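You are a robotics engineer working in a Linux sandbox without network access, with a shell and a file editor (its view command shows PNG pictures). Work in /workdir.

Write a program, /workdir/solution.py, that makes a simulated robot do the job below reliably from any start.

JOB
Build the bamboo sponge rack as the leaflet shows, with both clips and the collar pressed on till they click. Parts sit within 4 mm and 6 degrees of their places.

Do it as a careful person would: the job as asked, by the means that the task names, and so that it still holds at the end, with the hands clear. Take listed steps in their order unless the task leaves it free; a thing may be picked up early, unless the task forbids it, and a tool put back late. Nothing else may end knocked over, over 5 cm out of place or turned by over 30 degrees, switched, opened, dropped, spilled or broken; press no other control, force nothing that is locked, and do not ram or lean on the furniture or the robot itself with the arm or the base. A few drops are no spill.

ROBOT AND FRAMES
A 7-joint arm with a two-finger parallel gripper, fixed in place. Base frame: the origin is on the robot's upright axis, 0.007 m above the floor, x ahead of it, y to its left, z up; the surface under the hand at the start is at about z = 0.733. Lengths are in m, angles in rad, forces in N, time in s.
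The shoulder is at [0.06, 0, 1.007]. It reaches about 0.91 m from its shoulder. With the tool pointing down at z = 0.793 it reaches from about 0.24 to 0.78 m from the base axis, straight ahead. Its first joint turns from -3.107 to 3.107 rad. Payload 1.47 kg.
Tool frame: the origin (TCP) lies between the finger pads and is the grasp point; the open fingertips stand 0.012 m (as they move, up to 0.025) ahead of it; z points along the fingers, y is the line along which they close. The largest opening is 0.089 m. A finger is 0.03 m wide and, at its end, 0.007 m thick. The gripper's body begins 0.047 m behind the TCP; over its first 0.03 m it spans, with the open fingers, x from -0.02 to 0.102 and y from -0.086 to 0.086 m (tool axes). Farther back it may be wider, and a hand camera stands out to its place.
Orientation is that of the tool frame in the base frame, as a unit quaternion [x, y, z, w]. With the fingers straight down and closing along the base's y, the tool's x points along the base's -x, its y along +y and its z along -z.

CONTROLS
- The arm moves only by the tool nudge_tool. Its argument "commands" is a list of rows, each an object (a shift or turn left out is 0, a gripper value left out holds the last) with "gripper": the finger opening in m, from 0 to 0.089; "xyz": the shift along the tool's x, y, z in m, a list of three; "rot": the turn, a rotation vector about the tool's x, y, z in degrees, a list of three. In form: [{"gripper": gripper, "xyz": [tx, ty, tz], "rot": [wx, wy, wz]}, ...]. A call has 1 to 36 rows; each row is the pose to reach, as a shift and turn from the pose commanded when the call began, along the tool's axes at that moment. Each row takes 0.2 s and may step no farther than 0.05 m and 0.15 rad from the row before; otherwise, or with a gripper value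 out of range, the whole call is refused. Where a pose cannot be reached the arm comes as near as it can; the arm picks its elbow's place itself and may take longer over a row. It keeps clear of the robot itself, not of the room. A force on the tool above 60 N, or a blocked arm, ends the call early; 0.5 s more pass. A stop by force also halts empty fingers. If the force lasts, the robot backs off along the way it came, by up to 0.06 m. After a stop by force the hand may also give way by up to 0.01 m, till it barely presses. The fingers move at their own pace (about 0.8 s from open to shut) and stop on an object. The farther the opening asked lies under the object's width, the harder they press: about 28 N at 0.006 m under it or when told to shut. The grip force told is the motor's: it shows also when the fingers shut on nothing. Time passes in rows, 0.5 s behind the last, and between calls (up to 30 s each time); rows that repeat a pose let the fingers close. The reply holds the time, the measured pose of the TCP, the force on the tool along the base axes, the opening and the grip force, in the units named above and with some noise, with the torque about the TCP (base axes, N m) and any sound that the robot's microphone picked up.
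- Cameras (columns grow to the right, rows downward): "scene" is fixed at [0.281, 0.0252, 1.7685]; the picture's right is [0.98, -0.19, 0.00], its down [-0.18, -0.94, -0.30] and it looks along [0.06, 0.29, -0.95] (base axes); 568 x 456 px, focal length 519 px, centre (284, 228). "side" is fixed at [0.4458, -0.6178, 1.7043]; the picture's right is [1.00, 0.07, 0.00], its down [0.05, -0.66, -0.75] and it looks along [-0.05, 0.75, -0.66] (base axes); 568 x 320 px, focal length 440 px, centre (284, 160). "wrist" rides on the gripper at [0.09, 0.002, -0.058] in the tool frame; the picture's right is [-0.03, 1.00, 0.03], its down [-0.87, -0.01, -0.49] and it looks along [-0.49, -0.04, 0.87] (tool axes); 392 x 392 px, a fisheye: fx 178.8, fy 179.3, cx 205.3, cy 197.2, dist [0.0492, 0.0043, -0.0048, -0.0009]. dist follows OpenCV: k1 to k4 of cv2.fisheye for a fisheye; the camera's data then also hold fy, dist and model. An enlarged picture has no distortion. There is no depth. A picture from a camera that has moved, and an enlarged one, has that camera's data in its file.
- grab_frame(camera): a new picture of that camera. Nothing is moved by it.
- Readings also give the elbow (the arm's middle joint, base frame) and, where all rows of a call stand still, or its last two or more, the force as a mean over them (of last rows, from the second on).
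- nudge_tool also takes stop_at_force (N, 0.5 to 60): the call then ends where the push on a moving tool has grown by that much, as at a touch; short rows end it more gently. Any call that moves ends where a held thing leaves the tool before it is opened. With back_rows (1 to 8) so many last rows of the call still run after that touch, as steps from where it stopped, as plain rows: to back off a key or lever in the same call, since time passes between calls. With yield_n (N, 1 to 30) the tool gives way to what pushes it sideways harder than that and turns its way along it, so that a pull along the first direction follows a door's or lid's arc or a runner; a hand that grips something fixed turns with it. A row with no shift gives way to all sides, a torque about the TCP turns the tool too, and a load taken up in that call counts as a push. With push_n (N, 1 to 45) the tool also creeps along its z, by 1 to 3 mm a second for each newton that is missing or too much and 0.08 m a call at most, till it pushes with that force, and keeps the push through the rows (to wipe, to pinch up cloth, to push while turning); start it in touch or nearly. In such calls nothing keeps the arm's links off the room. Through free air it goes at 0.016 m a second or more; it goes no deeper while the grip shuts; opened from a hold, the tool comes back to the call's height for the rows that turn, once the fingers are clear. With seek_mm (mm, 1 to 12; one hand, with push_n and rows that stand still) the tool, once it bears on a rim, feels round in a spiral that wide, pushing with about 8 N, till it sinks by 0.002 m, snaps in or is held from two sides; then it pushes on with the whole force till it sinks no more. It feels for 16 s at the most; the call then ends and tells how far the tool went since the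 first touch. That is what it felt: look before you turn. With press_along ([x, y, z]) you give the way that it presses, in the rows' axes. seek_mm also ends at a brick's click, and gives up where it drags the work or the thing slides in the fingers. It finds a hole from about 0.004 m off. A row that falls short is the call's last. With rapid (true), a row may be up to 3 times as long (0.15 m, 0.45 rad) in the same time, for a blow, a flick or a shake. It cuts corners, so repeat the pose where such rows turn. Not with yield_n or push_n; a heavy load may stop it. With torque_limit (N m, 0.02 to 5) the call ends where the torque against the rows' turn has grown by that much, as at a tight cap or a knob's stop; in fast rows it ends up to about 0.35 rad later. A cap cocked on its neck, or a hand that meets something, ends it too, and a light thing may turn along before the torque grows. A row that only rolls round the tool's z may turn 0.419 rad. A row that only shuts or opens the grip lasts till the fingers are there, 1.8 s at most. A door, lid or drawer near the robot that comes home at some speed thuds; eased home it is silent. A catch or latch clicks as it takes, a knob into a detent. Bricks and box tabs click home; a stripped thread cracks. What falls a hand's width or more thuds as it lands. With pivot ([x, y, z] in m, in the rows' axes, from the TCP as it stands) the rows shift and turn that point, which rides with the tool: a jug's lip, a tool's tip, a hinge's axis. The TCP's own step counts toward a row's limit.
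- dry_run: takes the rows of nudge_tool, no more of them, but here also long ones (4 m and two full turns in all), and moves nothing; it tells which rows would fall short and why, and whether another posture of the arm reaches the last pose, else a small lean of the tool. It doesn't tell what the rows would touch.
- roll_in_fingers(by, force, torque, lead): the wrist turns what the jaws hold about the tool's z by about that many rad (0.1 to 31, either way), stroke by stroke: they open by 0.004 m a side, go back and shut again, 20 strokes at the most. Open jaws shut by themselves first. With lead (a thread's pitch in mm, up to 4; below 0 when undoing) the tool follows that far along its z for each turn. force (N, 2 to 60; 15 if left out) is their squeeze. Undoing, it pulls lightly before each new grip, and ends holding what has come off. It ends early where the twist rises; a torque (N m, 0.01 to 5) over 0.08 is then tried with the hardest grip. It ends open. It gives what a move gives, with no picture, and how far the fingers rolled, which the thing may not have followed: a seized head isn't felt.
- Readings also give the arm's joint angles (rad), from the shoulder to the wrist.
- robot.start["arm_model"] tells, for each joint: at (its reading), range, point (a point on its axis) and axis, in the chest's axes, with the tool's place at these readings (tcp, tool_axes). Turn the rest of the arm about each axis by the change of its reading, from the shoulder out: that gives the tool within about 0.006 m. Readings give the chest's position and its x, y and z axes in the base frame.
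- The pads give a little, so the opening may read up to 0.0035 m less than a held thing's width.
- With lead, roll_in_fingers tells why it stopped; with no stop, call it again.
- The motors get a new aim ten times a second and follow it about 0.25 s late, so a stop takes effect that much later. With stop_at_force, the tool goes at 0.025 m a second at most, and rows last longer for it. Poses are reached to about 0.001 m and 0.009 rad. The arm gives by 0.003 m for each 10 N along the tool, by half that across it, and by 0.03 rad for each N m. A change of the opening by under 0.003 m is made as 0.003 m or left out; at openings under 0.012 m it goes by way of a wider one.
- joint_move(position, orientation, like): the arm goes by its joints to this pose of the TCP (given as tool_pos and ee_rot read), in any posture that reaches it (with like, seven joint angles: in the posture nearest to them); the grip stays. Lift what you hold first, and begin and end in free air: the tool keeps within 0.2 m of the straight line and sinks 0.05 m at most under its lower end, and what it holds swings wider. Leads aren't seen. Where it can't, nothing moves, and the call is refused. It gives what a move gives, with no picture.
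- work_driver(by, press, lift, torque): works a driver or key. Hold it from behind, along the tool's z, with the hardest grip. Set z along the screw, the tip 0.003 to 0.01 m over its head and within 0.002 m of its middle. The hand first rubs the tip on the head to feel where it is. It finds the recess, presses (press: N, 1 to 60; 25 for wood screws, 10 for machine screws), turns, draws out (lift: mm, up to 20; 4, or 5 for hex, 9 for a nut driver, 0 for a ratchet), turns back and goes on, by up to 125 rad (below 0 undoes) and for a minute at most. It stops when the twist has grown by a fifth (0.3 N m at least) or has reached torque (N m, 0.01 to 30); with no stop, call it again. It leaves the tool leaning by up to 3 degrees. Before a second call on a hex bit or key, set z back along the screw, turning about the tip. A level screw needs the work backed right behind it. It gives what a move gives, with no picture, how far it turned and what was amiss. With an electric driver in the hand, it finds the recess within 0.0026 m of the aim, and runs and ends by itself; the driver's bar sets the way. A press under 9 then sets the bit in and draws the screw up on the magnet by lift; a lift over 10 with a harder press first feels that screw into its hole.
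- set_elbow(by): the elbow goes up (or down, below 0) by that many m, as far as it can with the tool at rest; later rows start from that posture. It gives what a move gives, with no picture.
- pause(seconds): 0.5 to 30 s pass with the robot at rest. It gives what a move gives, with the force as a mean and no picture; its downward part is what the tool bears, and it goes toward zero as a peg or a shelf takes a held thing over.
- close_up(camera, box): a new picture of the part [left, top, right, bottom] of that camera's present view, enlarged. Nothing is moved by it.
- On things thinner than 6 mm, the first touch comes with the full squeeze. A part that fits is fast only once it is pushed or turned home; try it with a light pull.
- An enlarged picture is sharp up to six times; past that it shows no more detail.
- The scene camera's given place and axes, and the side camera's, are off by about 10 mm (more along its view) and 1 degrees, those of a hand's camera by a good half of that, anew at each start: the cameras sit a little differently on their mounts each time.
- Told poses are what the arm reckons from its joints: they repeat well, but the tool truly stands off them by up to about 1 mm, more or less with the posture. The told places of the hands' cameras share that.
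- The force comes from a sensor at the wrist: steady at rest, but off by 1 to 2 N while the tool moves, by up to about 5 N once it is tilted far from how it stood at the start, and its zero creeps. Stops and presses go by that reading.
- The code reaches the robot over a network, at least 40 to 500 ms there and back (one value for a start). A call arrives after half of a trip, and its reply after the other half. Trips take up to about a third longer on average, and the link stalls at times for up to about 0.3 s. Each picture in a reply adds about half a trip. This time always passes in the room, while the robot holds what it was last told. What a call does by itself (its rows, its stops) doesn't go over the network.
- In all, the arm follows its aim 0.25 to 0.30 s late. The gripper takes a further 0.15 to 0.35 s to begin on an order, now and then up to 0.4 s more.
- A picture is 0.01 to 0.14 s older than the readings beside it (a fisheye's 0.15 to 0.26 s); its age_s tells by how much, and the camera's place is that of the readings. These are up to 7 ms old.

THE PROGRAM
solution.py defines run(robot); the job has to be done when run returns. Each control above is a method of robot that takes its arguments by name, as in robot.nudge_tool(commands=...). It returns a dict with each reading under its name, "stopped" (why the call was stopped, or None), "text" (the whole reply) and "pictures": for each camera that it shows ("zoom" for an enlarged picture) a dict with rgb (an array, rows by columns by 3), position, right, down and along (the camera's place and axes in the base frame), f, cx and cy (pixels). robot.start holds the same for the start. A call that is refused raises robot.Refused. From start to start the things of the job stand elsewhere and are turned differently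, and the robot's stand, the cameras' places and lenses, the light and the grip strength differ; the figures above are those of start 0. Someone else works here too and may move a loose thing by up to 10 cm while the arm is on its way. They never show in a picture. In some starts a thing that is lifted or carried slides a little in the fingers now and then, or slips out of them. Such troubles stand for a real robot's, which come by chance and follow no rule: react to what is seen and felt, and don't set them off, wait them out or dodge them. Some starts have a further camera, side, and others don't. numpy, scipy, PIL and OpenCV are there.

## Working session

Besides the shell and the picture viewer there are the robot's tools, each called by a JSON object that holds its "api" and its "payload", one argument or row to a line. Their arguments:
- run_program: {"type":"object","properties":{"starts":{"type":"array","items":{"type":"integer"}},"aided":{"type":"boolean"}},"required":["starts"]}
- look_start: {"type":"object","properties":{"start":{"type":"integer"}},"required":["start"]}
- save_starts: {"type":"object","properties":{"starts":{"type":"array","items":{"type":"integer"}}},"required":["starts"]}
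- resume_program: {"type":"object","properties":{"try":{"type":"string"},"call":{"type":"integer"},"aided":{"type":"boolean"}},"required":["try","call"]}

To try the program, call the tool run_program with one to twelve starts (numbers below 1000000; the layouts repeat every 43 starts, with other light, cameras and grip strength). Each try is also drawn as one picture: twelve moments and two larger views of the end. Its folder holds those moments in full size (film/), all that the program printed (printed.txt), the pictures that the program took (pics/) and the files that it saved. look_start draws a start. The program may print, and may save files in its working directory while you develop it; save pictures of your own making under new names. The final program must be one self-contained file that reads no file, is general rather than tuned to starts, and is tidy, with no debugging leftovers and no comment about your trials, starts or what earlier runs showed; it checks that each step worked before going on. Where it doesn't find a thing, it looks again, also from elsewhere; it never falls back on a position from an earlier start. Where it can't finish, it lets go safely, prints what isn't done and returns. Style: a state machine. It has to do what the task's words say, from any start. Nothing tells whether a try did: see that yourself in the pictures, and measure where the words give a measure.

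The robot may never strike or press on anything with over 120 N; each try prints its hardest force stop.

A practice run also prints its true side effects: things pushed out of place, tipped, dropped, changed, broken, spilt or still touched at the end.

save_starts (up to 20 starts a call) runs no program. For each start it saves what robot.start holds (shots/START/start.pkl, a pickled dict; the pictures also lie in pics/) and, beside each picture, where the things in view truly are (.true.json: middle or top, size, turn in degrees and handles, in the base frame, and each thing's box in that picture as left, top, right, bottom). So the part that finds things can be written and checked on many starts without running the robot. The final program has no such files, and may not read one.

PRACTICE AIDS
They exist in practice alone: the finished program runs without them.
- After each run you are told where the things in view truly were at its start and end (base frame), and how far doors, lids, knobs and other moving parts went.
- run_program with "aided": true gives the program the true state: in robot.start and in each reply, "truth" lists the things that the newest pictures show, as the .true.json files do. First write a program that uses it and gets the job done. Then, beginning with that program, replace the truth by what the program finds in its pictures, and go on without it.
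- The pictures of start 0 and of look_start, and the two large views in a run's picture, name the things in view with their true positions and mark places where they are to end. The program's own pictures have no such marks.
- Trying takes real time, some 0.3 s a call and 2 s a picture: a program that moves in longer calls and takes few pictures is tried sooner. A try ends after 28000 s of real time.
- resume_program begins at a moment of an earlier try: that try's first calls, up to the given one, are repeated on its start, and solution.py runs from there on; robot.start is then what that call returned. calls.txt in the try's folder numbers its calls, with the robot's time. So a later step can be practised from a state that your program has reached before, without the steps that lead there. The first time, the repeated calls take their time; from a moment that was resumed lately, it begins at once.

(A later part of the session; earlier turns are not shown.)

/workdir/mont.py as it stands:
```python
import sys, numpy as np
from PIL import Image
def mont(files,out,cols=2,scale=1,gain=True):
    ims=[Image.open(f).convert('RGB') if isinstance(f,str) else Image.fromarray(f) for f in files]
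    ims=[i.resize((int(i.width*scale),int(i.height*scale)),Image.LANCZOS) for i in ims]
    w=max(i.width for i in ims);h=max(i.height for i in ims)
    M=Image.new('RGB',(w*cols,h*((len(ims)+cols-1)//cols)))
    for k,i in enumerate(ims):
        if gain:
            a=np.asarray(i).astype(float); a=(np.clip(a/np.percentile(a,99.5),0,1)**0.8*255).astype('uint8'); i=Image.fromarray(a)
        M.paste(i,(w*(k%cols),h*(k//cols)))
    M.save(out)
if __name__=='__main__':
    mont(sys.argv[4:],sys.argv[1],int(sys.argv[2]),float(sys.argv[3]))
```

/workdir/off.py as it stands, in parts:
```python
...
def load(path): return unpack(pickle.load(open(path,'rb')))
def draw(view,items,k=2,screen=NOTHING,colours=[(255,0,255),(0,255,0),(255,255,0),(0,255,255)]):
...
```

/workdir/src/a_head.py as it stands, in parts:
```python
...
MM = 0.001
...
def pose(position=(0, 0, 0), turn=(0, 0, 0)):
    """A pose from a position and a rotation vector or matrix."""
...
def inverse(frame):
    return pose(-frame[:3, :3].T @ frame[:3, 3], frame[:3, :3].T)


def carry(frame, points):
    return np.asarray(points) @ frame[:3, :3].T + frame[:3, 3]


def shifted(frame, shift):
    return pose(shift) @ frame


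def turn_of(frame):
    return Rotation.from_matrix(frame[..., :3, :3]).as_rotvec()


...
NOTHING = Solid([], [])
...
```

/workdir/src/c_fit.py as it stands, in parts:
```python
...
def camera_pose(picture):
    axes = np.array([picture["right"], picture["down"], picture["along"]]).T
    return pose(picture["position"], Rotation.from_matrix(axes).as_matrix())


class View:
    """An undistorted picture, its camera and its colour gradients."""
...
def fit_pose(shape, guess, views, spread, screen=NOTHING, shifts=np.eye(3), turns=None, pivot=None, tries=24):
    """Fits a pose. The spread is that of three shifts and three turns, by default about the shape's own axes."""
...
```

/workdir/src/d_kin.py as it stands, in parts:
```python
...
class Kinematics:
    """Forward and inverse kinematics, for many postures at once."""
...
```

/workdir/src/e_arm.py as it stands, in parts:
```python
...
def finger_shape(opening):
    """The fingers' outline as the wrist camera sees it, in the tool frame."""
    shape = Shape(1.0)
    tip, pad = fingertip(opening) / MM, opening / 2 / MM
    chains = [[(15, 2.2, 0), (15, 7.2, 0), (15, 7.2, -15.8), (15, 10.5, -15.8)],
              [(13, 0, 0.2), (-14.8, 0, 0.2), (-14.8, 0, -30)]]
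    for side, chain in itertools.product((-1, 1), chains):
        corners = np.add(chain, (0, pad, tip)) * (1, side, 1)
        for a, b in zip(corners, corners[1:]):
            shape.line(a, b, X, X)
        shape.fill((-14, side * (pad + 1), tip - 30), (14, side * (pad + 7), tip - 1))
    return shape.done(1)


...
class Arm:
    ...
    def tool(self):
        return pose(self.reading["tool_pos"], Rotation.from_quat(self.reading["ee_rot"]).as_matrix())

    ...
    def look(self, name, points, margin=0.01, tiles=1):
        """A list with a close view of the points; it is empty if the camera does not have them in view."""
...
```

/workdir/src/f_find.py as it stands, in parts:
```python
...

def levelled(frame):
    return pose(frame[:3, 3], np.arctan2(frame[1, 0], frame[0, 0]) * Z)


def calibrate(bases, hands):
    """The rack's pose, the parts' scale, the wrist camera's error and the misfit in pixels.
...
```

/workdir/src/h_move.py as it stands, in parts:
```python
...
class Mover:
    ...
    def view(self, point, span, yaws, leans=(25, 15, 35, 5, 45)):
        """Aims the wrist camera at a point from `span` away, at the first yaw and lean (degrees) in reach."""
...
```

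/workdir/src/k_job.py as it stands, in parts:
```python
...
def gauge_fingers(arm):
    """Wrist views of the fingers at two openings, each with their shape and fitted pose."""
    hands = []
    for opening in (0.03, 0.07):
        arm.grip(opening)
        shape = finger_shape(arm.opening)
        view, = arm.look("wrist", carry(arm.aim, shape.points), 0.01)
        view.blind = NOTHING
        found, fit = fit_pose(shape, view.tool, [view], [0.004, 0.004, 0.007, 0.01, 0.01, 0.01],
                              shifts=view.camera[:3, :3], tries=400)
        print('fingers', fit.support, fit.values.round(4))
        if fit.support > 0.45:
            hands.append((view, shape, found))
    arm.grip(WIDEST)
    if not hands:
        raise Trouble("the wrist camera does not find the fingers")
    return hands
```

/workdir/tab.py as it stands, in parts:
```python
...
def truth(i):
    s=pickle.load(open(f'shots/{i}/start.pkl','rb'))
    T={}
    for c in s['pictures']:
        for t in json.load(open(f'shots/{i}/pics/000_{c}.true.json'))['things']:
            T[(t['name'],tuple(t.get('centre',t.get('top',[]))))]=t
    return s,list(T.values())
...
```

{"api": "run_program", "payload": {
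  "starts": [44,3,47,49,8,10,13,57,15,59,17,18]
}}

```text
start 44: the program ran to its end; ended at 42 s after 58 calls; force stops 0; side effects: none; picture: runs/011_start44/film.png
truly, at the start (base frame, m): end panel middle [0.604, 0.201, 0.813], turned 130.0 degrees; end panel middle [0.635, 0.164, 0.813], turned 130.0 degrees; slat middle [0.325, 0.459, 0.756], turned -140.0 degrees; slat middle [0.49, 0.45, 0.756], turned 132.0 degrees; slat middle [0.273, 0.521, 0.756], turned 18.0 degrees; slat middle [0.151, 0.6, 0.745], turned -155.0 degrees; cloth rail middle [0.221, 0.584, 0.754], turned -140.0 degrees; brush holder middle [0.734, 0.152, 0.791], turned 58.0 degrees; scourer holder middle [0.686, 0.065, 0.766], turned 80.0 degrees; rail clip middle [0.593, 0.318, 0.753], turned -60.0 degrees; rail clip middle [0.547, 0.07, 0.753], turned 169.0 degrees; brush collar middle [0.581, 0.007, 0.754], turned 123.0 degrees; rack base middle [0.439, 0.308, 0.761], turned -50.0 degrees; rack parts board middle [0.446, 0.314, 0.748], turned -50.0 degrees; rack leaflet middle [0.666, 0.571, 0.867], turned -62.0 degrees
truly, at the end (base frame, m): end panel middle [0.604, 0.201, 0.813], turned 130.0 degrees; end panel middle [0.635, 0.164, 0.813], turned 130.0 degrees; slat middle [0.325, 0.459, 0.756], turned -140.0 degrees; slat middle [0.49, 0.45, 0.756], turned 132.0 degrees; slat middle [0.273, 0.521, 0.756], turned 18.0 degrees; slat middle [0.151, 0.6, 0.745], turned -155.0 degrees; cloth rail middle [0.221, 0.584, 0.754], turned -140.0 degrees; brush holder middle [0.734, 0.152, 0.791], turned 58.0 degrees; scourer holder middle [0.686, 0.065, 0.766], turned 80.0 degrees; rail clip middle [0.593, 0.318, 0.753], turned -60.0 degrees;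 rail clip middle [0.547, 0.07, 0.753], turned 169.0 degrees; brush collar middle [0.581, 0.007, 0.754], turned 123.0 degrees; rack base middle [0.439, 0.308, 0.761], turned -50.0 degrees; rack parts board middle [0.446, 0.314, 0.748], turned -50.0 degrees
scene base 0.6519039273262024
wrist base 0.7046433091163635
wrist base 0.6540671586990356
wrist base 0.6966293454170227
fingers 0.7472391128540039 [ 0.0032  0.0053 -0.0084 -0.0097 -0.0123 -0.0088]
fingers 0.8807522058486938 [ 0.0032  0.0056 -0.0081 -0.0092 -0.0063 -0.0071]
cal [438.4404 308.4328 746.1369] -50.09 296.4 [-1.8495 -5.4651  8.3039] [ 0.0249 -0.7659  0.2187] 0.3116006756258124
True True True total 46.75865817070007

start 3: the program crashed; ended at 42 s after 42 calls; force stops 0; side effects: none; picture: runs/011_start3/film.png
truly, at the start (base frame, m): end panel middle [0.609, 0.307, 0.816], turned 137.0 degrees; end panel middle [0.644, 0.275, 0.816], turned 137.0 degrees; slat middle [0.312, 0.522, 0.761], turned -133.0 degrees; slat middle [0.283, 0.548, 0.761], turned -133.0 degrees; slat middle [0.255, 0.575, 0.761], turned -133.0 degrees; slat middle [0.226, 0.602, 0.761], turned -133.0 degrees; cloth rail middle [0.118, 0.641, 0.753], turned -78.0 degrees; brush holder middle [0.583, 0.132, 0.795], turned 166.0 degrees; scourer holder middle [0.724, 0.249, 0.77], turned -132.0 degrees; rail clip middle [0.271, 0.4, 0.758], turned 39.0 degrees; rail clip middle [0.614, 0.054, 0.758], turned 163.0 degrees; brush collar middle [0.438, 0.215, 0.759], turned 145.0 degrees
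truly, at the end (base frame, m): end panel middle [0.609, 0.307, 0.816], turned 137.0 degrees; end panel middle [0.644, 0.275, 0.816], turned 137.0 degrees; slat middle [0.312, 0.522, 0.761], turned -133.0 degrees; slat middle [0.283, 0.548, 0.761], turned -133.0 degrees; slat middle [0.255, 0.575, 0.761], turned -133.0 degrees; slat middle [0.226, 0.602, 0.761], turned -133.0 degrees; cloth rail middle [0.118, 0.641, 0.753], turned -78.0 degrees; brush holder middle [0.583, 0.132, 0.795], turned 166.0 degrees; scourer holder middle [0.724, 0.249, 0.77], turned -132.0 degrees; rail clip middle [0.271, 0.4, 0.758], turned 39.0 degrees; rail clip middle [0.614, 0.054, 0.758], turned 163.0 degrees; brush collar middle [0.438, 0.215, 0.759], turned 145.0 degrees; rack base middle [0.438, 0.391, 0.765], turned -43.0 degrees; rack parts board middle [0.445, 0.397, 0.752], turned -43.0 degrees; rack leaflet middle [0.706, 0.554, 0.872], turned -34.0 degrees
scene base 0.7680224776268005
wrist base 0.5125375390052795
wrist base 0.46051302552223206
wrist base 0.4675077497959137
fingers 0.28731754422187805 [ 0.0048 -0.0003  0.0046 -0.0111  0.0012  0.0006]
fingers 0.24965527653694153 [-0.0037 -0.0062  0.0007 -0.0211 -0.0122  0.0016]
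Traceback (most recent call last):
  File "solution.py", line 1122, in run
    bases=gauge_base(arm,mover); hands=gauge_fingers(arm)
                                       ~~~~~~~~~~~~~^^^^^
  File "solution.py", line 1101, in gauge_fingers
    raise Trouble("the wrist camera does not find the fingers")
<run_path>.Trouble: the wrist camera does not find the fingers

start 47: the program ran to its end; ended at 70 s after 60 calls; force stops 0; side effects: none; picture: runs/011_start47/film.png
truly, at the start (base frame, m): end panel middle [0.583, 0.178, 0.81], turned 120.0 degrees; end panel middle [0.607, 0.136, 0.81], turned 120.0 degrees; slat middle [0.435, 0.501, 0.753], turned 31.0 degrees; slat middle [0.35, 0.499, 0.753], turned -148.0 degrees; slat middle [0.315, 0.551, 0.753], turned -150.0 degrees; slat middle [0.279, 0.597, 0.753], turned -152.0 degrees; cloth rail middle [0.213, 0.642, 0.745], turned -126.0 degrees; brush holder middle [0.701, 0.123, 0.788], turned -115.0 degrees; scourer holder middle [0.475, 0.039, 0.763], turned -34.0 degrees; rail clip middle [0.533, 0.06, 0.75], turned 82.0 degrees; rail clip middle [0.612, 0.282, 0.75], turned -147.0 degrees; brush collar middle [0.506, -0.042, 0.751], turned -71.0 degrees; rack base middle [0.44, 0.313, 0.758], turned -60.0 degrees
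truly, at the end (base frame, m): end panel middle [0.583, 0.178, 0.81], turned 120.0 degrees; end panel middle [0.607, 0.136, 0.81], turned 120.0 degrees; slat middle [0.435, 0.501, 0.753], turned 31.0 degrees; slat middle [0.35, 0.499, 0.753], turned -148.0 degrees; slat middle [0.315, 0.551, 0.753], turned -150.0 degrees; slat middle [0.279, 0.597, 0.753], turned -152.0 degrees; cloth rail middle [0.213, 0.642, 0.745], turned -126.0 degrees; brush holder middle [0.701, 0.123, 0.788], turned -115.0 degrees; scourer holder middle [0.475, 0.039, 0.763], turned -34.0 degrees; rail clip middle [0.533, 0.06, 0.75], turned 82.0 degrees; rail clip middle [0.612, 0.282, 0.75], turned -147.0 degrees; brush collar middle [0.506, -0.042, 0.751], turned -71.0 degrees; rack base middle [0.44, 0.313, 0.758], turned -60.0 degrees; rack parts board middle [0.448, 0.317, 0.744], turned -60.0 degrees
scene base 0.6290063858032227
wrist base 0.6299872994422913
wrist base 0.5823184251785278
wrist base 0.6238329410552979
fingers 0.7444314956665039 [-0.0035  0.0005 -0.0048  0.0021  0.0079  0.0001]
fingers 0.874949038028717 [-0.0036  0.0002 -0.0052  0.0009  0.0008 -0.0005]
cal [440.1977 312.8954 743.2013] -60.27 296.0 [3.1739 0.5079 4.6396] [0.4772 0.2373 0.0465] 0.31932631749790297
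True True True total 56.91277861595154

start 49: the program ran to its end; ended at 40 s after 60 calls; force stops 0; side effects: none; picture: runs/011_start49/film.png
truly, at the start (base frame, m): end panel middle [0.552, 0.338, 0.828], turned 140.0 degrees; end panel middle [0.59, 0.305, 0.828], turned 140.0 degrees; slat middle [0.226, 0.55, 0.77], turned -130.0 degrees; slat middle [0.287, 0.661, 0.77], turned 135.0 degrees; slat middle [0.163, 0.604, 0.77], turned -130.0 degrees; slat middle [0.131, 0.631, 0.77], turned -130.0 degrees; cloth rail middle [0.044, 0.681, 0.762], turned -10.0 degrees; brush holder middle [0.734, 0.282, 0.806], turned -170.0 degrees; scourer holder middle [0.623, 0.184, 0.78], turned 91.0 degrees; rail clip middle [0.438, 0.195, 0.767], turned 26.0 degrees; rail clip middle [0.479, 0.227, 0.767], turned 6.0 degrees; brush collar middle [0.543, 0.13, 0.768], turned 14.0 degrees; rack base middle [0.367, 0.417, 0.775], turned -40.0 degrees; rack parts board middle [0.373, 0.425, 0.761], turned -40.0 degrees; rack leaflet middle [0.594, 0.646, 0.88], turned -36.0 degrees
truly, at the end (base frame, m): end panel middle [0.552, 0.338, 0.828], turned 140.0 degrees; end panel middle [0.59, 0.305, 0.828], turned 140.0 degrees; slat middle [0.226, 0.55, 0.77], turned -130.0 degrees; slat middle [0.287, 0.661, 0.77], turned 135.0 degrees; slat middle [0.163, 0.604, 0.77], turned -130.0 degrees; slat middle [0.131, 0.631, 0.77], turned -130.0 degrees; cloth rail middle [0.044, 0.681, 0.762], turned -10.0 degrees; brush holder middle [0.734, 0.282, 0.806], turned -170.0 degrees; scourer holder middle [0.623, 0.184, 0.78], turned 91.0 degrees; rail clip middle [0.438, 0.195, 0.767], turned 26.0 degrees; rail clip middle [0.479, 0.227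, 0.767], turned 6.0 degrees; brush collar middle [0.543, 0.13, 0.768], turned 14.0 degrees; rack base middle [0.367, 0.417, 0.775], turned -40.0 degrees; rack parts board middle [0.373, 0.425, 0.761], turned -40.0 degrees; rack leaflet middle [0.594, 0.646, 0.88], turned -36.0 degrees
scene base 0.7364201545715332
wrist base 0.6081461906433105
wrist base 0.5472321510314941
wrist base 0.598870575428009
fingers 0.6751236319541931 [-0.0036  0.0039 -0.0041 -0.0035 -0.0078 -0.0148]
fingers 0.7096704840660095 [-0.0036  0.0039 -0.0037 -0.0013 -0.0132 -0.015 ]
cal [367.2078 416.9996 758.5332] -40.53 304.6 [ 5.9578 -3.4149  4.0988] [ 0.1598 -0.8892  0.7996] 0.35976586408331435
True True True total 46.1793532371521

start 8: the program ran to its end; ended at 46 s after 55 calls; force stops 0; side effects: none; picture: runs/011_start8/film.png
truly, at the start (base frame, m): end panel middle [0.608, 0.272, 0.809], turned 132.0 degrees; end panel middle [0.64, 0.212, 0.809], turned 134.0 degrees; slat middle [0.315, 0.479, 0.754], turned -136.0 degrees; slat middle [0.287, 0.508, 0.754], turned -136.0 degrees; slat middle [0.173, 0.618, 0.742], turned -141.0 degrees; slat middle [0.243, 0.548, 0.754], turned -137.0 degrees; cloth rail middle [0.204, 0.594, 0.752], turned -136.0 degrees; brush holder middle [0.678, 0.171, 0.788], turned -76.0 degrees; scourer holder middle [0.657, 0.074, 0.763], turned 2.0 degrees; rail clip middle [0.583, 0.04, 0.751], turned -76.0 degrees; rail clip middle [0.518, 0.144, 0.751], turned 55.0 degrees; brush collar middle [0.58, 0.374, 0.752], turned 133.0 degrees; rack base middle [0.437, 0.339, 0.758], turned -46.0 degrees; rack parts board middle [0.444, 0.346, 0.745], turned -46.0 degrees
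truly, at the end (base frame, m): end panel middle [0.608, 0.272, 0.809], turned 132.0 degrees; end panel middle [0.64, 0.212, 0.809], turned 134.0 degrees; slat middle [0.315, 0.479, 0.754], turned -136.0 degrees; slat middle [0.287, 0.508, 0.754], turned -136.0 degrees; slat middle [0.173, 0.618, 0.742], turned -141.0 degrees; slat middle [0.243, 0.548, 0.754], turned -137.0 degrees; cloth rail middle [0.204, 0.594, 0.752], turned -136.0 degrees; brush holder middle [0.678, 0.171, 0.788], turned -76.0 degrees; scourer holder middle [0.657, 0.074, 0.763], turned 2.0 degrees; rail clip middle [0.583, 0.04, 0.751], turned -76.0 degrees; rail clip middle [0.518, 0.144, 0.751], turned 55.0 degrees; brush collar middle [0.58, 0.374, 0.752], turned 133.0 degrees; rack base middle [0.437, 0.339, 0.758], turned -46.0 degrees; rack parts board middle [0.444, 0.346, 0.745], turned -46.0 degrees; rack leaflet middle [0.708, 0.515, 0.864], turned -44.0 degrees
scene base 0.7095621228218079
wrist base 0.6893348097801208
wrist base 0.6625416874885559
wrist base 0.6799559593200684
fingers 0.8124061226844788 [-0.0017  0.0045  0.001   0.0059 -0.0103 -0.0088]
fingers 0.8797949552536011 [-0.0016  0.0047  0.0016  0.0076 -0.0038 -0.008 ]
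cal [437.0566 339.377  743.1699] -45.89 292.1 [ 2.4804 -4.9503 -1.1668] [-0.1197 -0.1472  0.6113] 0.4101632147020563
True True True total 45.73770594596863

start 10: the program ran to its end; ended at 40 s after 60 calls; force stops 0; side effects: none; picture: runs/011_start10/film.png
truly, at the start (base frame, m): end panel middle [0.671, 0.27, 0.81], turned 144.0 degrees; end panel middle [0.71, 0.242, 0.81], turned 144.0 degrees; slat middle [0.337, 0.451, 0.753], turned -126.0 degrees; slat middle [0.304, 0.474, 0.753], turned -126.0 degrees; slat middle [0.271, 0.498, 0.753], turned -126.0 degrees; slat middle [0.238, 0.522, 0.753], turned -126.0 degrees; cloth rail middle [0.252, 0.645, 0.749], turned -128.0 degrees; brush holder middle [0.779, 0.132, 0.788], turned -122.0 degrees; scourer holder middle [0.634, 0.105, 0.762], turned -179.0 degrees; rail clip middle [0.609, 0.404, 0.75], turned 180.0 degrees; rail clip middle [0.375, 0.256, 0.75], turned 96.0 degrees; brush collar middle [0.712, 0.033, 0.751], turned 10.0 degrees; rack base middle [0.484, 0.333, 0.758], turned -36.0 degrees
truly, at the end (base frame, m): end panel middle [0.671, 0.27, 0.81], turned 144.0 degrees; end panel middle [0.71, 0.242, 0.81], turned 144.0 degrees; slat middle [0.337, 0.451, 0.753], turned -126.0 degrees; slat middle [0.304, 0.474, 0.753], turned -126.0 degrees; slat middle [0.271, 0.498, 0.753], turned -126.0 degrees; slat middle [0.238, 0.522, 0.753], turned -126.0 degrees; cloth rail middle [0.252, 0.645, 0.749], turned -128.0 degrees; brush holder middle [0.779, 0.132, 0.788], turned -122.0 degrees; scourer holder middle [0.634, 0.105, 0.762], turned -179.0 degrees; rail clip middle [0.609, 0.404, 0.75], turned 180.0 degrees; rail clip middle [0.375, 0.256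, 0.75], turned 96.0 degrees; brush collar middle [0.712, 0.033, 0.751], turned 10.0 degrees; rack base middle [0.484, 0.333, 0.758], turned -36.0 degrees; rack leaflet middle [0.754, 0.524, 0.863], turned -44.0 degrees; rack parts board middle [0.49, 0.341, 0.744], turned -36.0 degrees
scene base 0.7202422022819519
wrist base 0.708169162273407
wrist base 0.6046969294548035
wrist base 0.6901523470878601
fingers 0.8009415864944458 [ 0.0045 -0.0043 -0.      0.0046  0.0022  0.0004]
fingers 0.8218974471092224 [ 0.0045 -0.0042 -0.      0.0026  0.0059 -0.0037]
cal [485.0326 333.8197 742.4921] -36.22 297.9 [-4.153   3.0204  0.4659] [-0.6372 -0.0469  0.3143] 0.4942672037549365
True True True total 49.28293800354004

start 13: the program ran to its end; ended at 47 s after 57 calls; force stops 0; side effects: none; picture: runs/011_start13/film.png
truly, at the start (base frame, m): end panel middle [0.588, 0.353, 0.814], turned 141.0 degrees; end panel middle [0.633, 0.329, 0.814], turned 142.0 degrees; slat middle [0.285, 0.595, 0.759], turned -134.0 degrees; slat middle [0.256, 0.622, 0.759], turned -134.0 degrees; slat middle [0.228, 0.649, 0.759], turned -134.0 degrees; slat middle [0.113, 0.732, 0.748], turned 36.0 degrees; cloth rail middle [0.17, 0.704, 0.757], turned -134.0 degrees; brush holder middle [0.727, 0.281, 0.793], turned -14.0 degrees; scourer holder middle [0.622, 0.248, 0.769], turned 41.0 degrees; rail clip middle [0.372, 0.34, 0.756], turned -143.0 degrees; rail clip middle [0.3, 0.399, 0.756], turned -17.0 degrees; brush collar middle [0.576, 0.151, 0.757], turned 55.0 degrees; rack base middle [0.41, 0.463, 0.764], turned -44.0 degrees; rack parts board middle [0.417, 0.469, 0.751], turned -44.0 degrees
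truly, at the end (base frame, m): end panel middle [0.588, 0.353, 0.814], turned 141.0 degrees; end panel middle [0.633, 0.329, 0.814], turned 142.0 degrees; slat middle [0.285, 0.595, 0.759], turned -134.0 degrees; slat middle [0.256, 0.622, 0.759], turned -134.0 degrees; slat middle [0.228, 0.649, 0.759], turned -134.0 degrees; slat middle [0.113, 0.732, 0.748], turned 36.0 degrees; cloth rail middle [0.17, 0.704, 0.757], turned -134.0 degrees; brush holder middle [0.727, 0.281, 0.793], turned -14.0 degrees; scourer holder middle [0.622, 0.248, 0.769], turned 41.0 degrees; rail clip middle [0.372, 0.34, 0.756], turned -143.0 degrees; rail clip middle [0.3, 0.399, 0.756], turned -17.0 degrees; brush collar middle [0.576, 0.151, 0.757], turned 55.0 degrees; rack base middle [0.41, 0.463, 0.764], turned -44.0 degrees; rack parts board middle [0.417, 0.469, 0.751], turned -44.0 degrees
scene base 0.7349621653556824
wrist base 0.6151331067085266
wrist base 0.5929664969444275
wrist base 0.6112817525863647
fingers 0.7171085476875305 [-0.0041  0.0001 -0.0058 -0.0048  0.014  -0.0022]
fingers 0.8151512145996094 [-0.0041 -0.0001 -0.0062 -0.0058 -0.0078 -0.0017]
cal [410.078  462.4451 748.1481] -43.66 288.1 [ 4.7736 -0.1477  6.2559] [-0.1444 -0.4099 -0.0291] 0.37033862874187307
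True True True total 48.960437536239624

start 57: the program ran to its end; ended at 57 s after 60 calls; force stops 0; side effects: none; picture: runs/011_start57/film.png
truly, at the start (base frame, m): end panel middle [0.578, 0.206, 0.822], turned 130.0 degrees; end panel middle [0.609, 0.169, 0.822], turned 130.0 degrees; slat middle [0.303, 0.461, 0.766], turned -140.0 degrees; slat middle [0.278, 0.492, 0.766], turned -140.0 degrees; slat middle [0.252, 0.523, 0.766], turned -140.0 degrees; slat middle [0.142, 0.601, 0.755], turned 46.0 degrees; cloth rail middle [0.2, 0.585, 0.764], turned -140.0 degrees; brush holder middle [0.639, 0.048, 0.801], turned 121.0 degrees; scourer holder middle [0.372, 0.125, 0.77], turned -1.0 degrees; rail clip middle [0.461, 0.111, 0.763], turned 14.0 degrees; rail clip middle [0.619, 0.106, 0.763], turned 167.0 degrees; brush collar middle [0.48, 0.048, 0.764], turned -42.0 degrees; rack base middle [0.415, 0.312, 0.771], turned -50.0 degrees; rack parts board middle [0.422, 0.318, 0.757], turned -50.0 degrees; rack leaflet middle [0.709, 0.505, 0.877], turned -63.0 degrees
truly, at the end (base frame, m): end panel middle [0.578, 0.206, 0.822], turned 130.0 degrees; end panel middle [0.609, 0.169, 0.822], turned 130.0 degrees; slat middle [0.303, 0.461, 0.766], turned -140.0 degrees; slat middle [0.278, 0.492, 0.766], turned -140.0 degrees; slat middle [0.252, 0.523, 0.766], turned -140.0 degrees; slat middle [0.142, 0.601, 0.755], turned 46.0 degrees; cloth rail middle [0.2, 0.585, 0.764], turned -140.0 degrees; brush holder middle [0.639, 0.048, 0.801], turned 121.0 degrees; scourer holder middle [0.372, 0.125, 0.77], turned -1.0 degrees; rail clip middle [0.461, 0.111, 0.763], turned 14.0 degrees; rail clip middle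 [0.619, 0.106, 0.763], turned 167.0 degrees; brush collar middle [0.48, 0.048, 0.764], turned -42.0 degrees; rack base middle [0.415, 0.312, 0.771], turned -50.0 degrees; rack parts board middle [0.422, 0.318, 0.757], turned -50.0 degrees
scene base 0.6806366443634033
wrist base 0.6359983682632446
wrist base 0.6178414821624756
wrist base 0.6197484731674194
fingers 0.7248737812042236 [ 0.001   0.0019 -0.0097  0.0059 -0.0042 -0.0044]
fingers 0.7735844850540161 [ 0.001   0.0019 -0.009   0.0019 -0.011  -0.0066]
cal [415.2649 312.3093 755.3167] -50.23 293.7 [-0.826  -1.1726  8.8677] [0.5129 0.0383 0.275 ] 0.32401945054964953
True True True total 55.76602244377136

start 15: the program ran to its end; ended at 43 s after 57 calls; force stops 0; side effects: none; picture: runs/011_start15/film.png
truly, at the start (base frame, m): end panel middle [0.556, -0.14, 0.821], turned 95.0 degrees; end panel middle [0.553, -0.205, 0.821], turned 98.0 degrees; slat middle [0.35, 0.09, 0.766], turned -101.0 degrees; slat middle [0.472, 0.257, 0.766], turned -175.0 degrees; slat middle [0.469, 0.296, 0.766], turned -175.0 degrees; slat middle [0.465, 0.335, 0.766], turned -175.0 degrees; cloth rail middle [0.508, 0.444, 0.753], turned 170.0 degrees; brush holder middle [0.613, -0.297, 0.8], turned 45.0 degrees; scourer holder middle [0.419, -0.195, 0.775], turned -96.0 degrees; rail clip middle [0.618, -0.003, 0.763], turned 28.0 degrees; rail clip middle [0.38, -0.212, 0.763], turned 9.0 degrees; brush collar middle [0.413, -0.283, 0.764], turned -82.0 degrees; rack base middle [0.484, 0.036, 0.77], turned -85.0 degrees; rack parts board middle [0.493, 0.037, 0.757], turned -85.0 degrees
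truly, at the end (base frame, m): end panel middle [0.556, -0.14, 0.821], turned 95.0 degrees; end panel middle [0.553, -0.205, 0.821], turned 98.0 degrees; slat middle [0.35, 0.09, 0.766], turned -101.0 degrees; slat middle [0.472, 0.257, 0.766], turned -175.0 degrees; slat middle [0.469, 0.296, 0.766], turned -175.0 degrees; slat middle [0.465, 0.335, 0.766], turned -175.0 degrees; cloth rail middle [0.508, 0.444, 0.753], turned 170.0 degrees; brush holder middle [0.613, -0.297, 0.8], turned 45.0 degrees; scourer holder middle [0.419, -0.195, 0.775], turned -96.0 degrees; rail clip middle [0.618, -0.003, 0.763], turned 28.0 degrees; rail clip middle [0.38, -0.212, 0.763], turned 9.0 degrees; brush collar middle [0.413, -0.283, 0.764], turned -82.0 degrees; rack base middle [0.484, 0.036, 0.77], turned -85.0 degrees; rack parts board middle [0.493, 0.037, 0.757], turned -85.0 degrees
scene base 0.7633908987045288
wrist base 0.6367464065551758
wrist base 0.618583619594574
wrist base 0.6441423892974854
fingers 0.7792958617210388 [ 0.006   0.0037 -0.001   0.0012  0.0087  0.0037]
fingers 0.8453266024589539 [ 0.006   0.0036 -0.001   0.0012 -0.0011  0.0035]
cal [483.2846  36.3476 754.2539] -84.72 287.4 [-5.4195 -4.3626  1.4058] [-0.405  -0.2691 -0.008 ] 0.19310746498942702
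True True True total 48.04478907585144

start 59: the program ran to its end; ended at 42 s after 60 calls; force stops 0; side effects: none; picture: runs/011_start59/film.png
truly, at the start (base frame, m): end panel middle [0.589, 0.332, 0.816], turned 133.0 degrees; end panel middle [0.622, 0.298, 0.816], turned 133.0 degrees; slat middle [0.217, 0.462, 0.76], turned -46.0 degrees; slat middle [0.563, 0.526, 0.743], turned 130.0 degrees; slat middle [0.18, 0.756, 0.743], turned 52.0 degrees; slat middle [0.219, 0.657, 0.76], turned -137.0 degrees; cloth rail middle [0.192, 0.686, 0.758], turned -137.0 degrees; brush holder middle [0.722, 0.253, 0.795], turned 131.0 degrees; scourer holder middle [0.677, 0.189, 0.77], turned -69.0 degrees; rail clip middle [0.375, 0.301, 0.757], turned -167.0 degrees; rail clip middle [0.494, 0.233, 0.757], turned -18.0 degrees; brush collar middle [0.562, 0.137, 0.758], turned -40.0 degrees; rack base middle [0.421, 0.428, 0.765], turned -47.0 degrees; rack parts board middle [0.428, 0.435, 0.752], turned -47.0 degrees
truly, at the end (base frame, m): end panel middle [0.589, 0.332, 0.816], turned 133.0 degrees; end panel middle [0.622, 0.298, 0.816], turned 133.0 degrees; slat middle [0.217, 0.462, 0.76], turned -46.0 degrees; slat middle [0.563, 0.526, 0.743], turned 130.0 degrees; slat middle [0.18, 0.756, 0.743], turned 52.0 degrees; slat middle [0.219, 0.657, 0.76], turned -137.0 degrees; cloth rail middle [0.192, 0.686, 0.758], turned -137.0 degrees; brush holder middle [0.722, 0.253, 0.795], turned 131.0 degrees; scourer holder middle [0.677, 0.189, 0.77], turned -69.0 degrees; rail clip middle [0.375, 0.301, 0.757], turned -167.0 degrees; rail clip middle [0.494, 0.233, 0.757], turned -18.0 degrees; brush collar middle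 [0.562, 0.137, 0.758], turned -40.0 degrees; rack base middle [0.421, 0.428, 0.765], turned -47.0 degrees; rack parts board middle [0.428, 0.435, 0.752], turned -47.0 degrees
scene base 0.72367924451828
wrist base 0.696483850479126
wrist base 0.6821628212928772
wrist base 0.6989023089408875
fingers 0.8439863324165344 [-0.004  -0.0043 -0.0048  0.0091  0.0095  0.0031]
fingers 0.8549609184265137 [-0.004  -0.0045 -0.0042  0.0074  0.0078  0.0014]
cal [420.9405 428.9425 748.8161] -46.75 293.3 [2.9246 4.7171 4.5405] [0.1252 0.6472 0.1461] 0.3638991054522156
True True True total 46.875079870224

start 17: the program ran to its end; ended at 44 s after 59 calls; force stops 0; side effects: none; picture: runs/011_start17/film.png
truly, at the start (base frame, m): end panel middle [0.568, 0.332, 0.812], turned 137.0 degrees; end panel middle [0.594, 0.315, 0.812], turned 139.0 degrees; slat middle [0.244, 0.558, 0.756], turned -131.0 degrees; slat middle [0.214, 0.585, 0.756], turned -131.0 degrees; slat middle [0.183, 0.612, 0.756], turned -131.0 degrees; slat middle [0.153, 0.638, 0.756], turned -131.0 degrees; cloth rail middle [0.035, 0.666, 0.742], turned -146.0 degrees; brush holder middle [0.719, 0.287, 0.791], turned -178.0 degrees; scourer holder middle [0.595, 0.234, 0.765], turned 47.0 degrees; rail clip middle [0.513, 0.478, 0.753], turned 67.0 degrees; rail clip middle [0.45, 0.202, 0.753], turned -148.0 degrees; brush collar middle [0.529, 0.14, 0.754], turned 18.0 degrees; rack base middle [0.379, 0.428, 0.76], turned -41.0 degrees; rack parts board middle [0.385, 0.435, 0.747], turned -41.0 degrees; rack leaflet middle [0.561, 0.673, 0.866], turned -48.0 degrees
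truly, at the end (base frame, m): end panel middle [0.568, 0.332, 0.812], turned 137.0 degrees; end panel middle [0.594, 0.315, 0.812], turned 139.0 degrees; slat middle [0.244, 0.558, 0.756], turned -131.0 degrees; slat middle [0.214, 0.585, 0.756], turned -131.0 degrees; slat middle [0.183, 0.612, 0.756], turned -131.0 degrees; slat middle [0.153, 0.638, 0.756], turned -131.0 degrees; cloth rail middle [0.035, 0.666, 0.742], turned -146.0 degrees; brush holder middle [0.719, 0.287, 0.791], turned -178.0 degrees; scourer holder middle [0.595, 0.234, 0.765], turned 47.0 degrees; rail clip middle [0.513, 0.478, 0.753], turned 67.0 degrees; rail clip middle [0.45, 0.202, 0.753], turned -148.0 degrees; brush collar middle [0.529, 0.14, 0.754], turned 18.0 degrees; rack base middle [0.379, 0.428, 0.76], turned -41.0 degrees; rack parts board middle [0.385, 0.435, 0.747], turned -41.0 degrees
scene base 0.7361971139907837
wrist base 0.6672257781028748
wrist base 0.6464627981185913
wrist base 0.7147355079650879
fingers 0.7611479163169861 [ 0.0009 -0.0031  0.0055  0.0049  0.0141  0.0017]
fingers 0.9165102243423462 [ 0.0009 -0.0034  0.0053  0.0043  0.0029  0.0016]
cal [377.0787 427.9722 744.9771] -41.33 295.5 [-1.455  3.447 -5.27 ] [0.0078 0.3301 0.1241] 0.5129173206641382
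True True True total 44.33260226249695

start 18: the program ran to its end; ended at 46 s after 60 calls; force stops 0; side effects: none; picture: runs/011_start18/film.png
truly, at the start (base frame, m): end panel middle [0.679, 0.357, 0.822], turned 151.0 degrees; end panel middle [0.722, 0.333, 0.822], turned 151.0 degrees; slat middle [0.339, 0.496, 0.764], turned -117.0 degrees; slat middle [0.284, 0.521, 0.764], turned -119.0 degrees; slat middle [0.248, 0.541, 0.764], turned -119.0 degrees; slat middle [0.211, 0.561, 0.764], turned -119.0 degrees; cloth rail middle [0.227, 0.692, 0.759], turned 157.0 degrees; brush holder middle [0.83, 0.341, 0.8], turned -11.0 degrees; scourer holder middle [0.749, 0.275, 0.774], turned -106.0 degrees; rail clip middle [0.389, 0.312, 0.761], turned 109.0 degrees; rail clip middle [0.613, 0.099, 0.749], turned 62.0 degrees; brush collar middle [0.727, 0.182, 0.762], turned -30.0 degrees
truly, at the end (base frame, m): end panel middle [0.679, 0.357, 0.822], turned 151.0 degrees; end panel middle [0.722, 0.333, 0.822], turned 151.0 degrees; slat middle [0.339, 0.496, 0.764], turned -117.0 degrees; slat middle [0.284, 0.521, 0.764], turned -119.0 degrees; slat middle [0.248, 0.541, 0.764], turned -119.0 degrees; slat middle [0.211, 0.561, 0.764], turned -119.0 degrees; cloth rail middle [0.227, 0.692, 0.759], turned 157.0 degrees; brush holder middle [0.83, 0.341, 0.8], turned -11.0 degrees; scourer holder middle [0.749, 0.275, 0.774], turned -106.0 degrees; rail clip middle [0.389, 0.312, 0.761], turned 109.0 degrees; rail clip middle [0.613, 0.099, 0.749], turned 62.0 degrees; brush collar middle [0.727, 0.182, 0.762], turned -30.0 degrees; rack base middle [0.482, 0.398, 0.769], turned -29.0 degrees; rack parts board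 middle [0.487, 0.407, 0.755], turned -29.0 degrees
scene base 0.7040597200393677
wrist base 0.6794446110725403
wrist base 0.593489944934845
wrist base 0.6649183630943298
fingers 0.6987475752830505 [ 0.0014  0.0005  0.0088 -0.0086  0.012   0.0061]
fingers 0.858302891254425 [ 0.0014  0.0002  0.0088 -0.0108  0.0051  0.005 ]
cal [481.9096 398.5268 753.0872] -29.28 303.1 [-1.1098  0.1377 -8.9526] [ 0.1996 -0.4069 -0.5064] 0.3493698785969014
True True True total 46.81066131591797
```

```bash
cd /workdir
ls runs/011_start3/pics | tail -8; python3 -c "
from mont import mont; import glob,numpy as np
from PIL import Image
f=sorted(glob.glob('runs/011_start3/pics/*.png')); print(len(f),[np.asarray(Image.open(x)).mean().round() for x in f])
mont(f[-4:],'/tmp/a.png',4,1,False)"
```

```text
041_zoom.json
041_zoom.png
042_zoom.json
042_zoom.png
045_zoom.json
045_zoom.png
047_zoom.json
047_zoom.png
34 [np.float64(79.0), np.float64(71.0), np.float64(53.0), np.float64(79.0), np.float64(53.0), np.float64(79.0), np.float64(61.0), np.float64(107.0), np.float64(100.0), np.float64(94.0), np.float64(84.0), np.float64(54.0), np.float64(66.0), np.float64(73.0), np.float64(68.0), np.float64(78.0), np.float64(92.0), np.float64(80.0), np.float64(72.0), np.float64(73.0), np.float64(41.0), np.float64(62.0), np.float64(59.0), np.float64(37.0), np.float64(60.0), np.float64(47.0), np.float64(37.0), np.float64(49.0), np.float64(39.0), np.float64(56.0), np.float64(47.0), np.float64(57.0), np.float64(43.0), np.float64(56.0)]
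```

View /tmp/a.png

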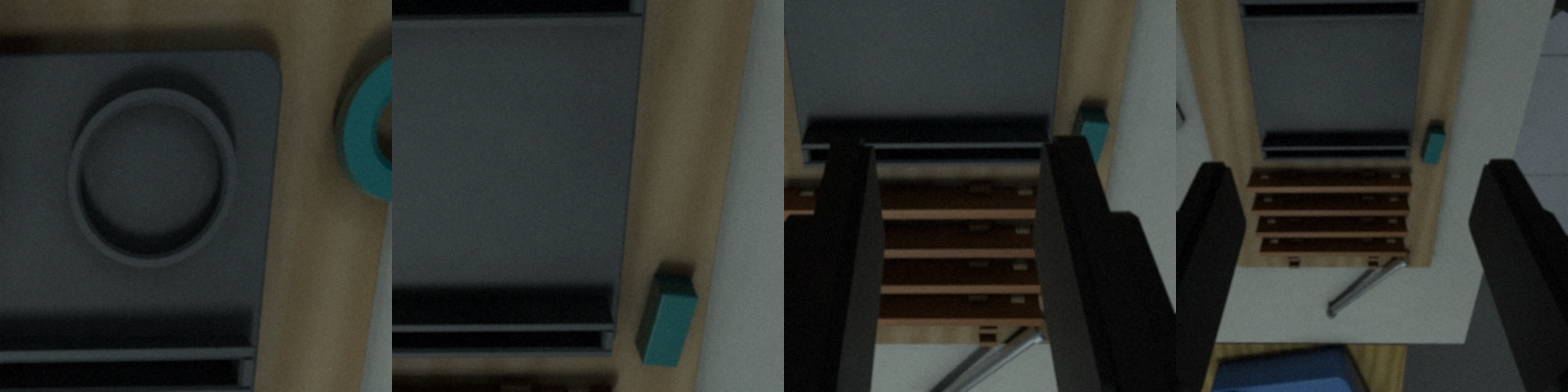

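```bash
cd /workdir && cat > t5.py <<'EOF'
from off import *
from PIL import Image
s=pickle.load(open('shots/3/start.pkl','rb')); K=Kinematics(s)
mount=inverse(pose(s['tool_pos'],K.tool[:3,:3]))@camera_pose(s['pictures']['wrist']); print(mount[:3,3]*1e3)
def pic(f):
    j=json.load(open(f+'.json')); j=j.get('camera',j) if 'position' not in j else j; j['rgb']=np.asarray(Image.open(f+'.png').convert('RGB')); return j
for n,w in (('045',.03),('047',.07)):
    p=pic(f'runs/011_start3/pics/{n}_zoom'); c=camera_pose(p); v=View(p,c,NOTHING,c@inverse(mount)); sh=finger_shape(w)
    for sp in ([.004,.004,.007,.01,.01,.01],[.008,.008,.01,.01,.01,.01]):
        t=time.time();T,f=fit_pose(sh,v.tool,[v],sp,shifts=c[:3,:3],tries=400); print(f.support,f.values*1e3,v.faint,time.time()-t)
EOF
python3 t5.py
```

```text
[ 88.59  -6.26 -57.52]
0.2729479968547821 [  5.59   1.59   8.96 -14.03  -0.23  -6.62] 0.036886978402733805 0.1150214672088623
0.46294182538986206 [ -4.87 -18.28 -35.86 -14.62   1.82   9.59] 0.036886978402733805 0.11882662773132324
0.24538300931453705 [ -3.68  -6.05   1.49 -21.21 -11.34   1.12] 0.02913767422735691 0.1135246753692627
0.3825075626373291 [  4.08 -19.83 -29.26 -12.2  -25.58  -1.42] 0.02913767422735691 0.11554622650146484
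```

```bash
cd /workdir && cat >> t5.py <<'EOF'
ims=[]
for n,w in (('045',.03),('047',.07)):
    p=pic(f'runs/011_start3/pics/{n}_zoom'); c=camera_pose(p); v=View(p,c,NOTHING,c@inverse(mount)); sh=finger_shape(w); print({k:x for k,x in p.items() if k!='rgb'})
    R=sorted([fit_pose(sh,shifted(v.tool,c[:3,:3]@np.array([x,y,z])*MM),[v],[.002,.002,.004,.01,.01,.01],shifts=c[:3,:3],tries=50) for x in(-8,-4,0,4,8) for y in (-12,-8,-4,0,4,8) for z in (-20,-10,0,10)],key=lambda r:-r[1].support)
    for T,f in R[:3]: print(f.support,f.count,c[:3,:3].T@(T-v.tool)[:3,3]*1e3)
    ims.append(draw(v,[(sh,v.tool,1),(sh,R[0][0])]))
mont(ims,'/tmp/a.png',2,1,False)
EOF
python3 t5.py | tail -8
```

```text
{'position': [0.5222, 0.3021, 1.0438], 'right': [-0.7, -0.7141, 0.005], 'down': [-0.6543, 0.6441, 0.3962], 'along': [-0.2862, 0.2741, -0.9181], 'f': 506.4, 'cx': 148.5, 'cy': -40.7, 'age_s': 0.235}
0.6133446097373962 154 [ -4.07   6.25 -18.31]
0.6127196550369263 154 [ -4.06   6.21 -18.3 ]
0.6119346022605896 154 [ -4.06   6.25 -18.29]
{'position': [0.5222, 0.3021, 1.0438], 'right': [-0.6999, -0.7141, 0.005], 'down': [-0.6543, 0.6441, 0.3962], 'along': [-0.2863, 0.2741, -0.9181], 'f': 304.5, 'cx': 163.9, 'cy': 36.0, 'age_s': 0.237}
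0.8441228866577148 158 [ -4.16   5.76 -19.51]
0.8432968854904175 158 [ -4.15   5.76 -19.51]
0.8430081009864807 158 [ -4.16   5.75 -19.51]
```

View /tmp/a.png

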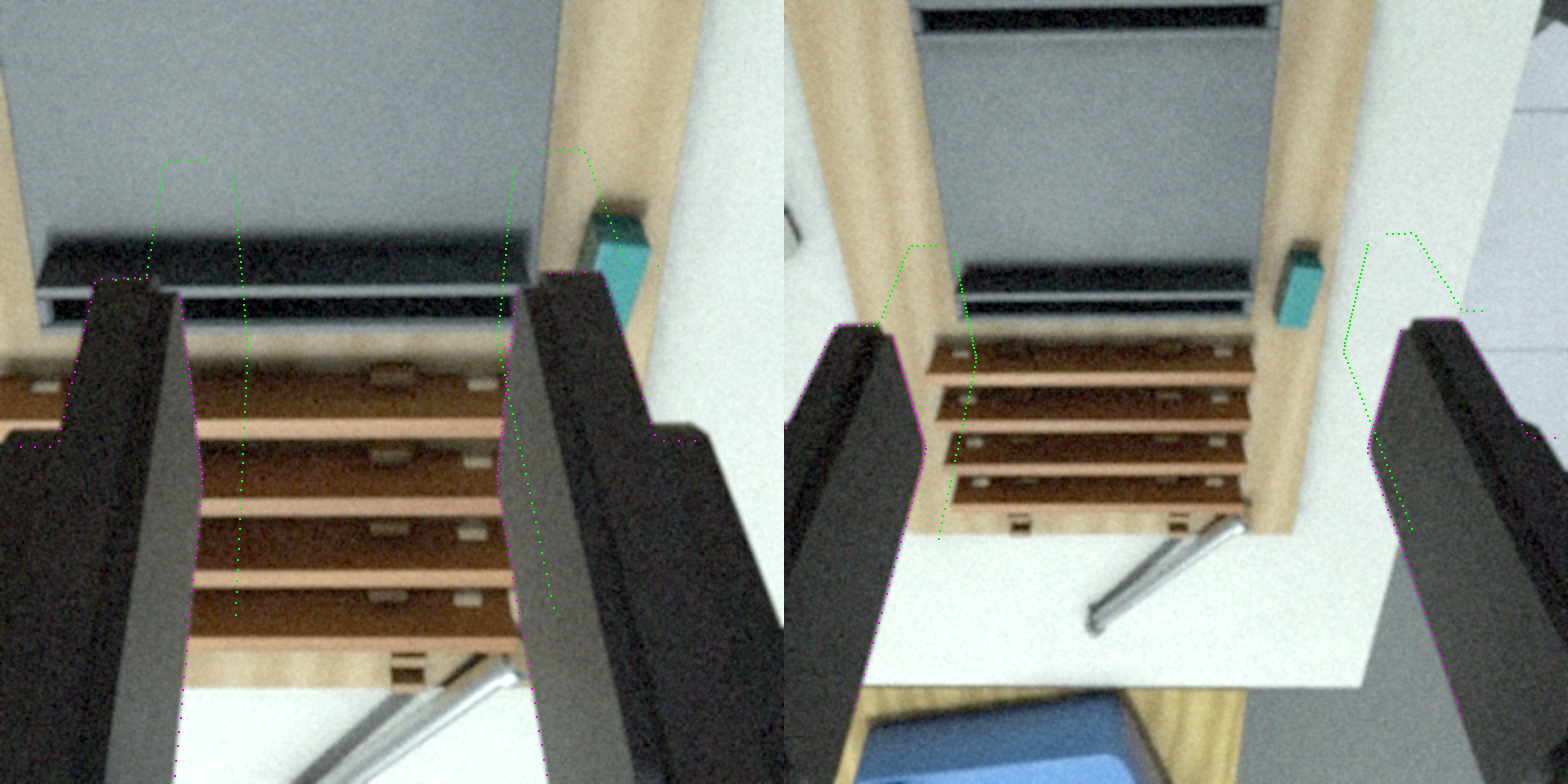

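```bash
cd /workdir && python3 - <<'EOF'
p='src/e_arm.py'; s=open(p).read()
s=s.replace('''    chains = [[(15, 2.2, 0), (15, 7.2, 0), (15, 7.2, -15.8), (15, 10.5, -15.8)],
              [(13, 0, 0.2), (-14.8, 0, 0.2), (-14.8, 0, -30)]]''','''    chains = [[(15, 2.2, 0), (15, 7.2, 0), (15, 7.2, -13)], [(13, 0, 0), (-14.8, 0, 0), (-14.8, 0, -30)]]''')
open(p,'w').write(s)
p='src/k_job.py'; s=open(p).read()
s=s.replace('''        view, = arm.look("wrist", carry(arm.aim, shape.points), 0.01)
        view.blind = NOTHING
        found, fit = fit_pose(shape, view.tool, [view], [0.004, 0.004, 0.007, 0.01, 0.01, 0.01],
                              shifts=view.camera[:3, :3], tries=400)
''','''        view, = arm.look("wrist", carry(arm.aim, shape.points), 0.02)
        view.blind = NOTHING
        found, fit = find_fingers(view, shape)
''')
open(p,'w').write(s)
p='src/f_find.py'; s=open(p).read()
s=s.replace('''def levelled(''','''def find_fingers(view, shape):
    """The pose and fit of the fingers in a view whose camera is not yet calibrated."""
    axes, spread = view.camera[:3, :3], [0.003, 0.003, 0.005, 0.01, 0.01, 0.01]
    offsets = itertools.product((-8, 0, 8), (-8, 0, 8), (-24, -12, 0, 12, 24))
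    leads = [fit_pose(shape, shifted(view.tool, axes @ offset * MM), [view], spread, shifts=axes, tries=60)
             for offset in offsets]
    return fit_pose(shape, max(leads, key=lambda lead: lead[1].support * lead[1].count)[0], [view], spread, shifts=axes)


def levelled(''')
open(p,'w').write(s)
EOF
cat >> off.py <<'EOF'
import tab
RUNS=sorted(glob.glob('/workdir/runs/01[0-2]_start*/data.pkl'))
def number(path): return int(path.split('start')[1].split('/')[0])
def things(n):
    T={}
    for i in (n%43,n%43+43):
        L=tab.truth(i)[1]; z=[t for t in L if t['name']=='end panel'][0]['centre'][2]
        for t in L: T.setdefault((t['name'],round(t['centre'][0],2),round(t['centre'][1],2)),t)
    return list(T.values())
EOF
cat > t6.py <<'EOF'
from off import *
for r in RUNS:
    D=load(r); n=number(r); hands=[]
    for (v,_,T),w in zip(D['hands'],(.03,.07)):
        sh=finger_shape(w); T,f=find_fingers(v,sh); hands.append((v,sh,T))
    o=''
    for H in (hands,hands[:1],hands[1:]):
        rack,scale,err,rms=calibrate(D['bases'],H); o+=f' | {scale*310:.1f} {rms:.2f} {np.degrees(turn_of(err))}'
    b=[t for t in things(n) if t['name'] in('rack base','rack parts board')]
    print(n,o,[round(t['size'][0]*(1e3 if 'base' in t['name'] else 310/.78),1) for t in b])
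EOF
python3 t6.py
```

```text
0  | 300.2 0.31 [ 0.28  0.14 -0.41] | 300.3 0.29 [ 0.28  0.15 -0.45] | 300.1 0.31 [ 0.27  0.16 -0.46] [302.0, 302.1]
2  | 289.0 0.32 [0.32 0.57 0.65] | 289.4 0.31 [0.31 0.56 0.66] | 288.7 0.25 [0.35 0.57 0.68] [289.0, 289.3]
5  | 292.6 0.29 [-0.39 -0.33  0.14] | 292.3 0.27 [-0.38 -0.33  0.15] | 292.6 0.24 [-0.36 -0.33  0.16] [294.0, 294.5]
10  | 297.8 0.50 [-0.63 -0.06  0.33] | 297.5 0.52 [-0.63 -0.07  0.39] | 297.7 0.51 [-0.61 -0.07  0.4 ] [299.0]
13  | 288.1 0.39 [-0.11 -0.4  -0.05] | 288.3 0.32 [-0.12 -0.41 -0.03] | 287.8 0.36 [-0.1  -0.4  -0.06] [290.0, 289.7]
15  | 286.6 0.31 [-0.33 -0.29  0.05] | 286.1 0.23 [-0.29 -0.28  0.  ] | 286.9 0.19 [-0.36 -0.3   0.1 ] [289.0, 288.9]
17  | 295.9 0.48 [0.04 0.32 0.15] | 295.6 0.51 [0.06 0.3  0.25] | 295.8 0.51 [0.06 0.29 0.22] [298.0, 298.1]
18  | 303.4 0.30 [ 0.23 -0.4  -0.54] | 303.1 0.30 [ 0.24 -0.41 -0.5 ] | 303.4 0.29 [ 0.26 -0.41 -0.51] [305.0, 304.8]
44  | 297.8 0.28 [-0.03 -0.78  0.23] | 298.0 0.28 [-0.04 -0.8   0.3 ] | 297.5 0.27 [-0.   -0.78  0.23] [299.0, 299.3]
47  | 296.4 0.23 [0.5  0.23 0.03] | 296.5 0.23 [0.49 0.22 0.07] | 296.3 0.22 [0.52 0.23 0.05] [298.0, 298.5]
49  | 304.9 0.34 [ 0.14 -0.89  0.77] | 304.5 0.34 [ 0.16 -0.87  0.72] | 304.8 0.34 [ 0.16 -0.92  0.85] [307.0, 307.2]
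57  | 294.9 0.31 [0.48 0.07 0.27] | 295.1 0.32 [0.48 0.09 0.19] | 294.7 0.29 [0.51 0.09 0.21] [296.0, 296.1]
59  | 294.3 0.32 [0.14 0.68 0.12] | 294.6 0.30 [0.12 0.69 0.1 ] | 293.9 0.25 [0.18 0.68 0.12] [294.0, 294.1]
8  | 293.4 0.35 [-0.14 -0.14  0.61] | 293.5 0.37 [-0.15 -0.12  0.53] | 293.0 0.33 [-0.11 -0.14  0.61] [294.0, 294.1]
```

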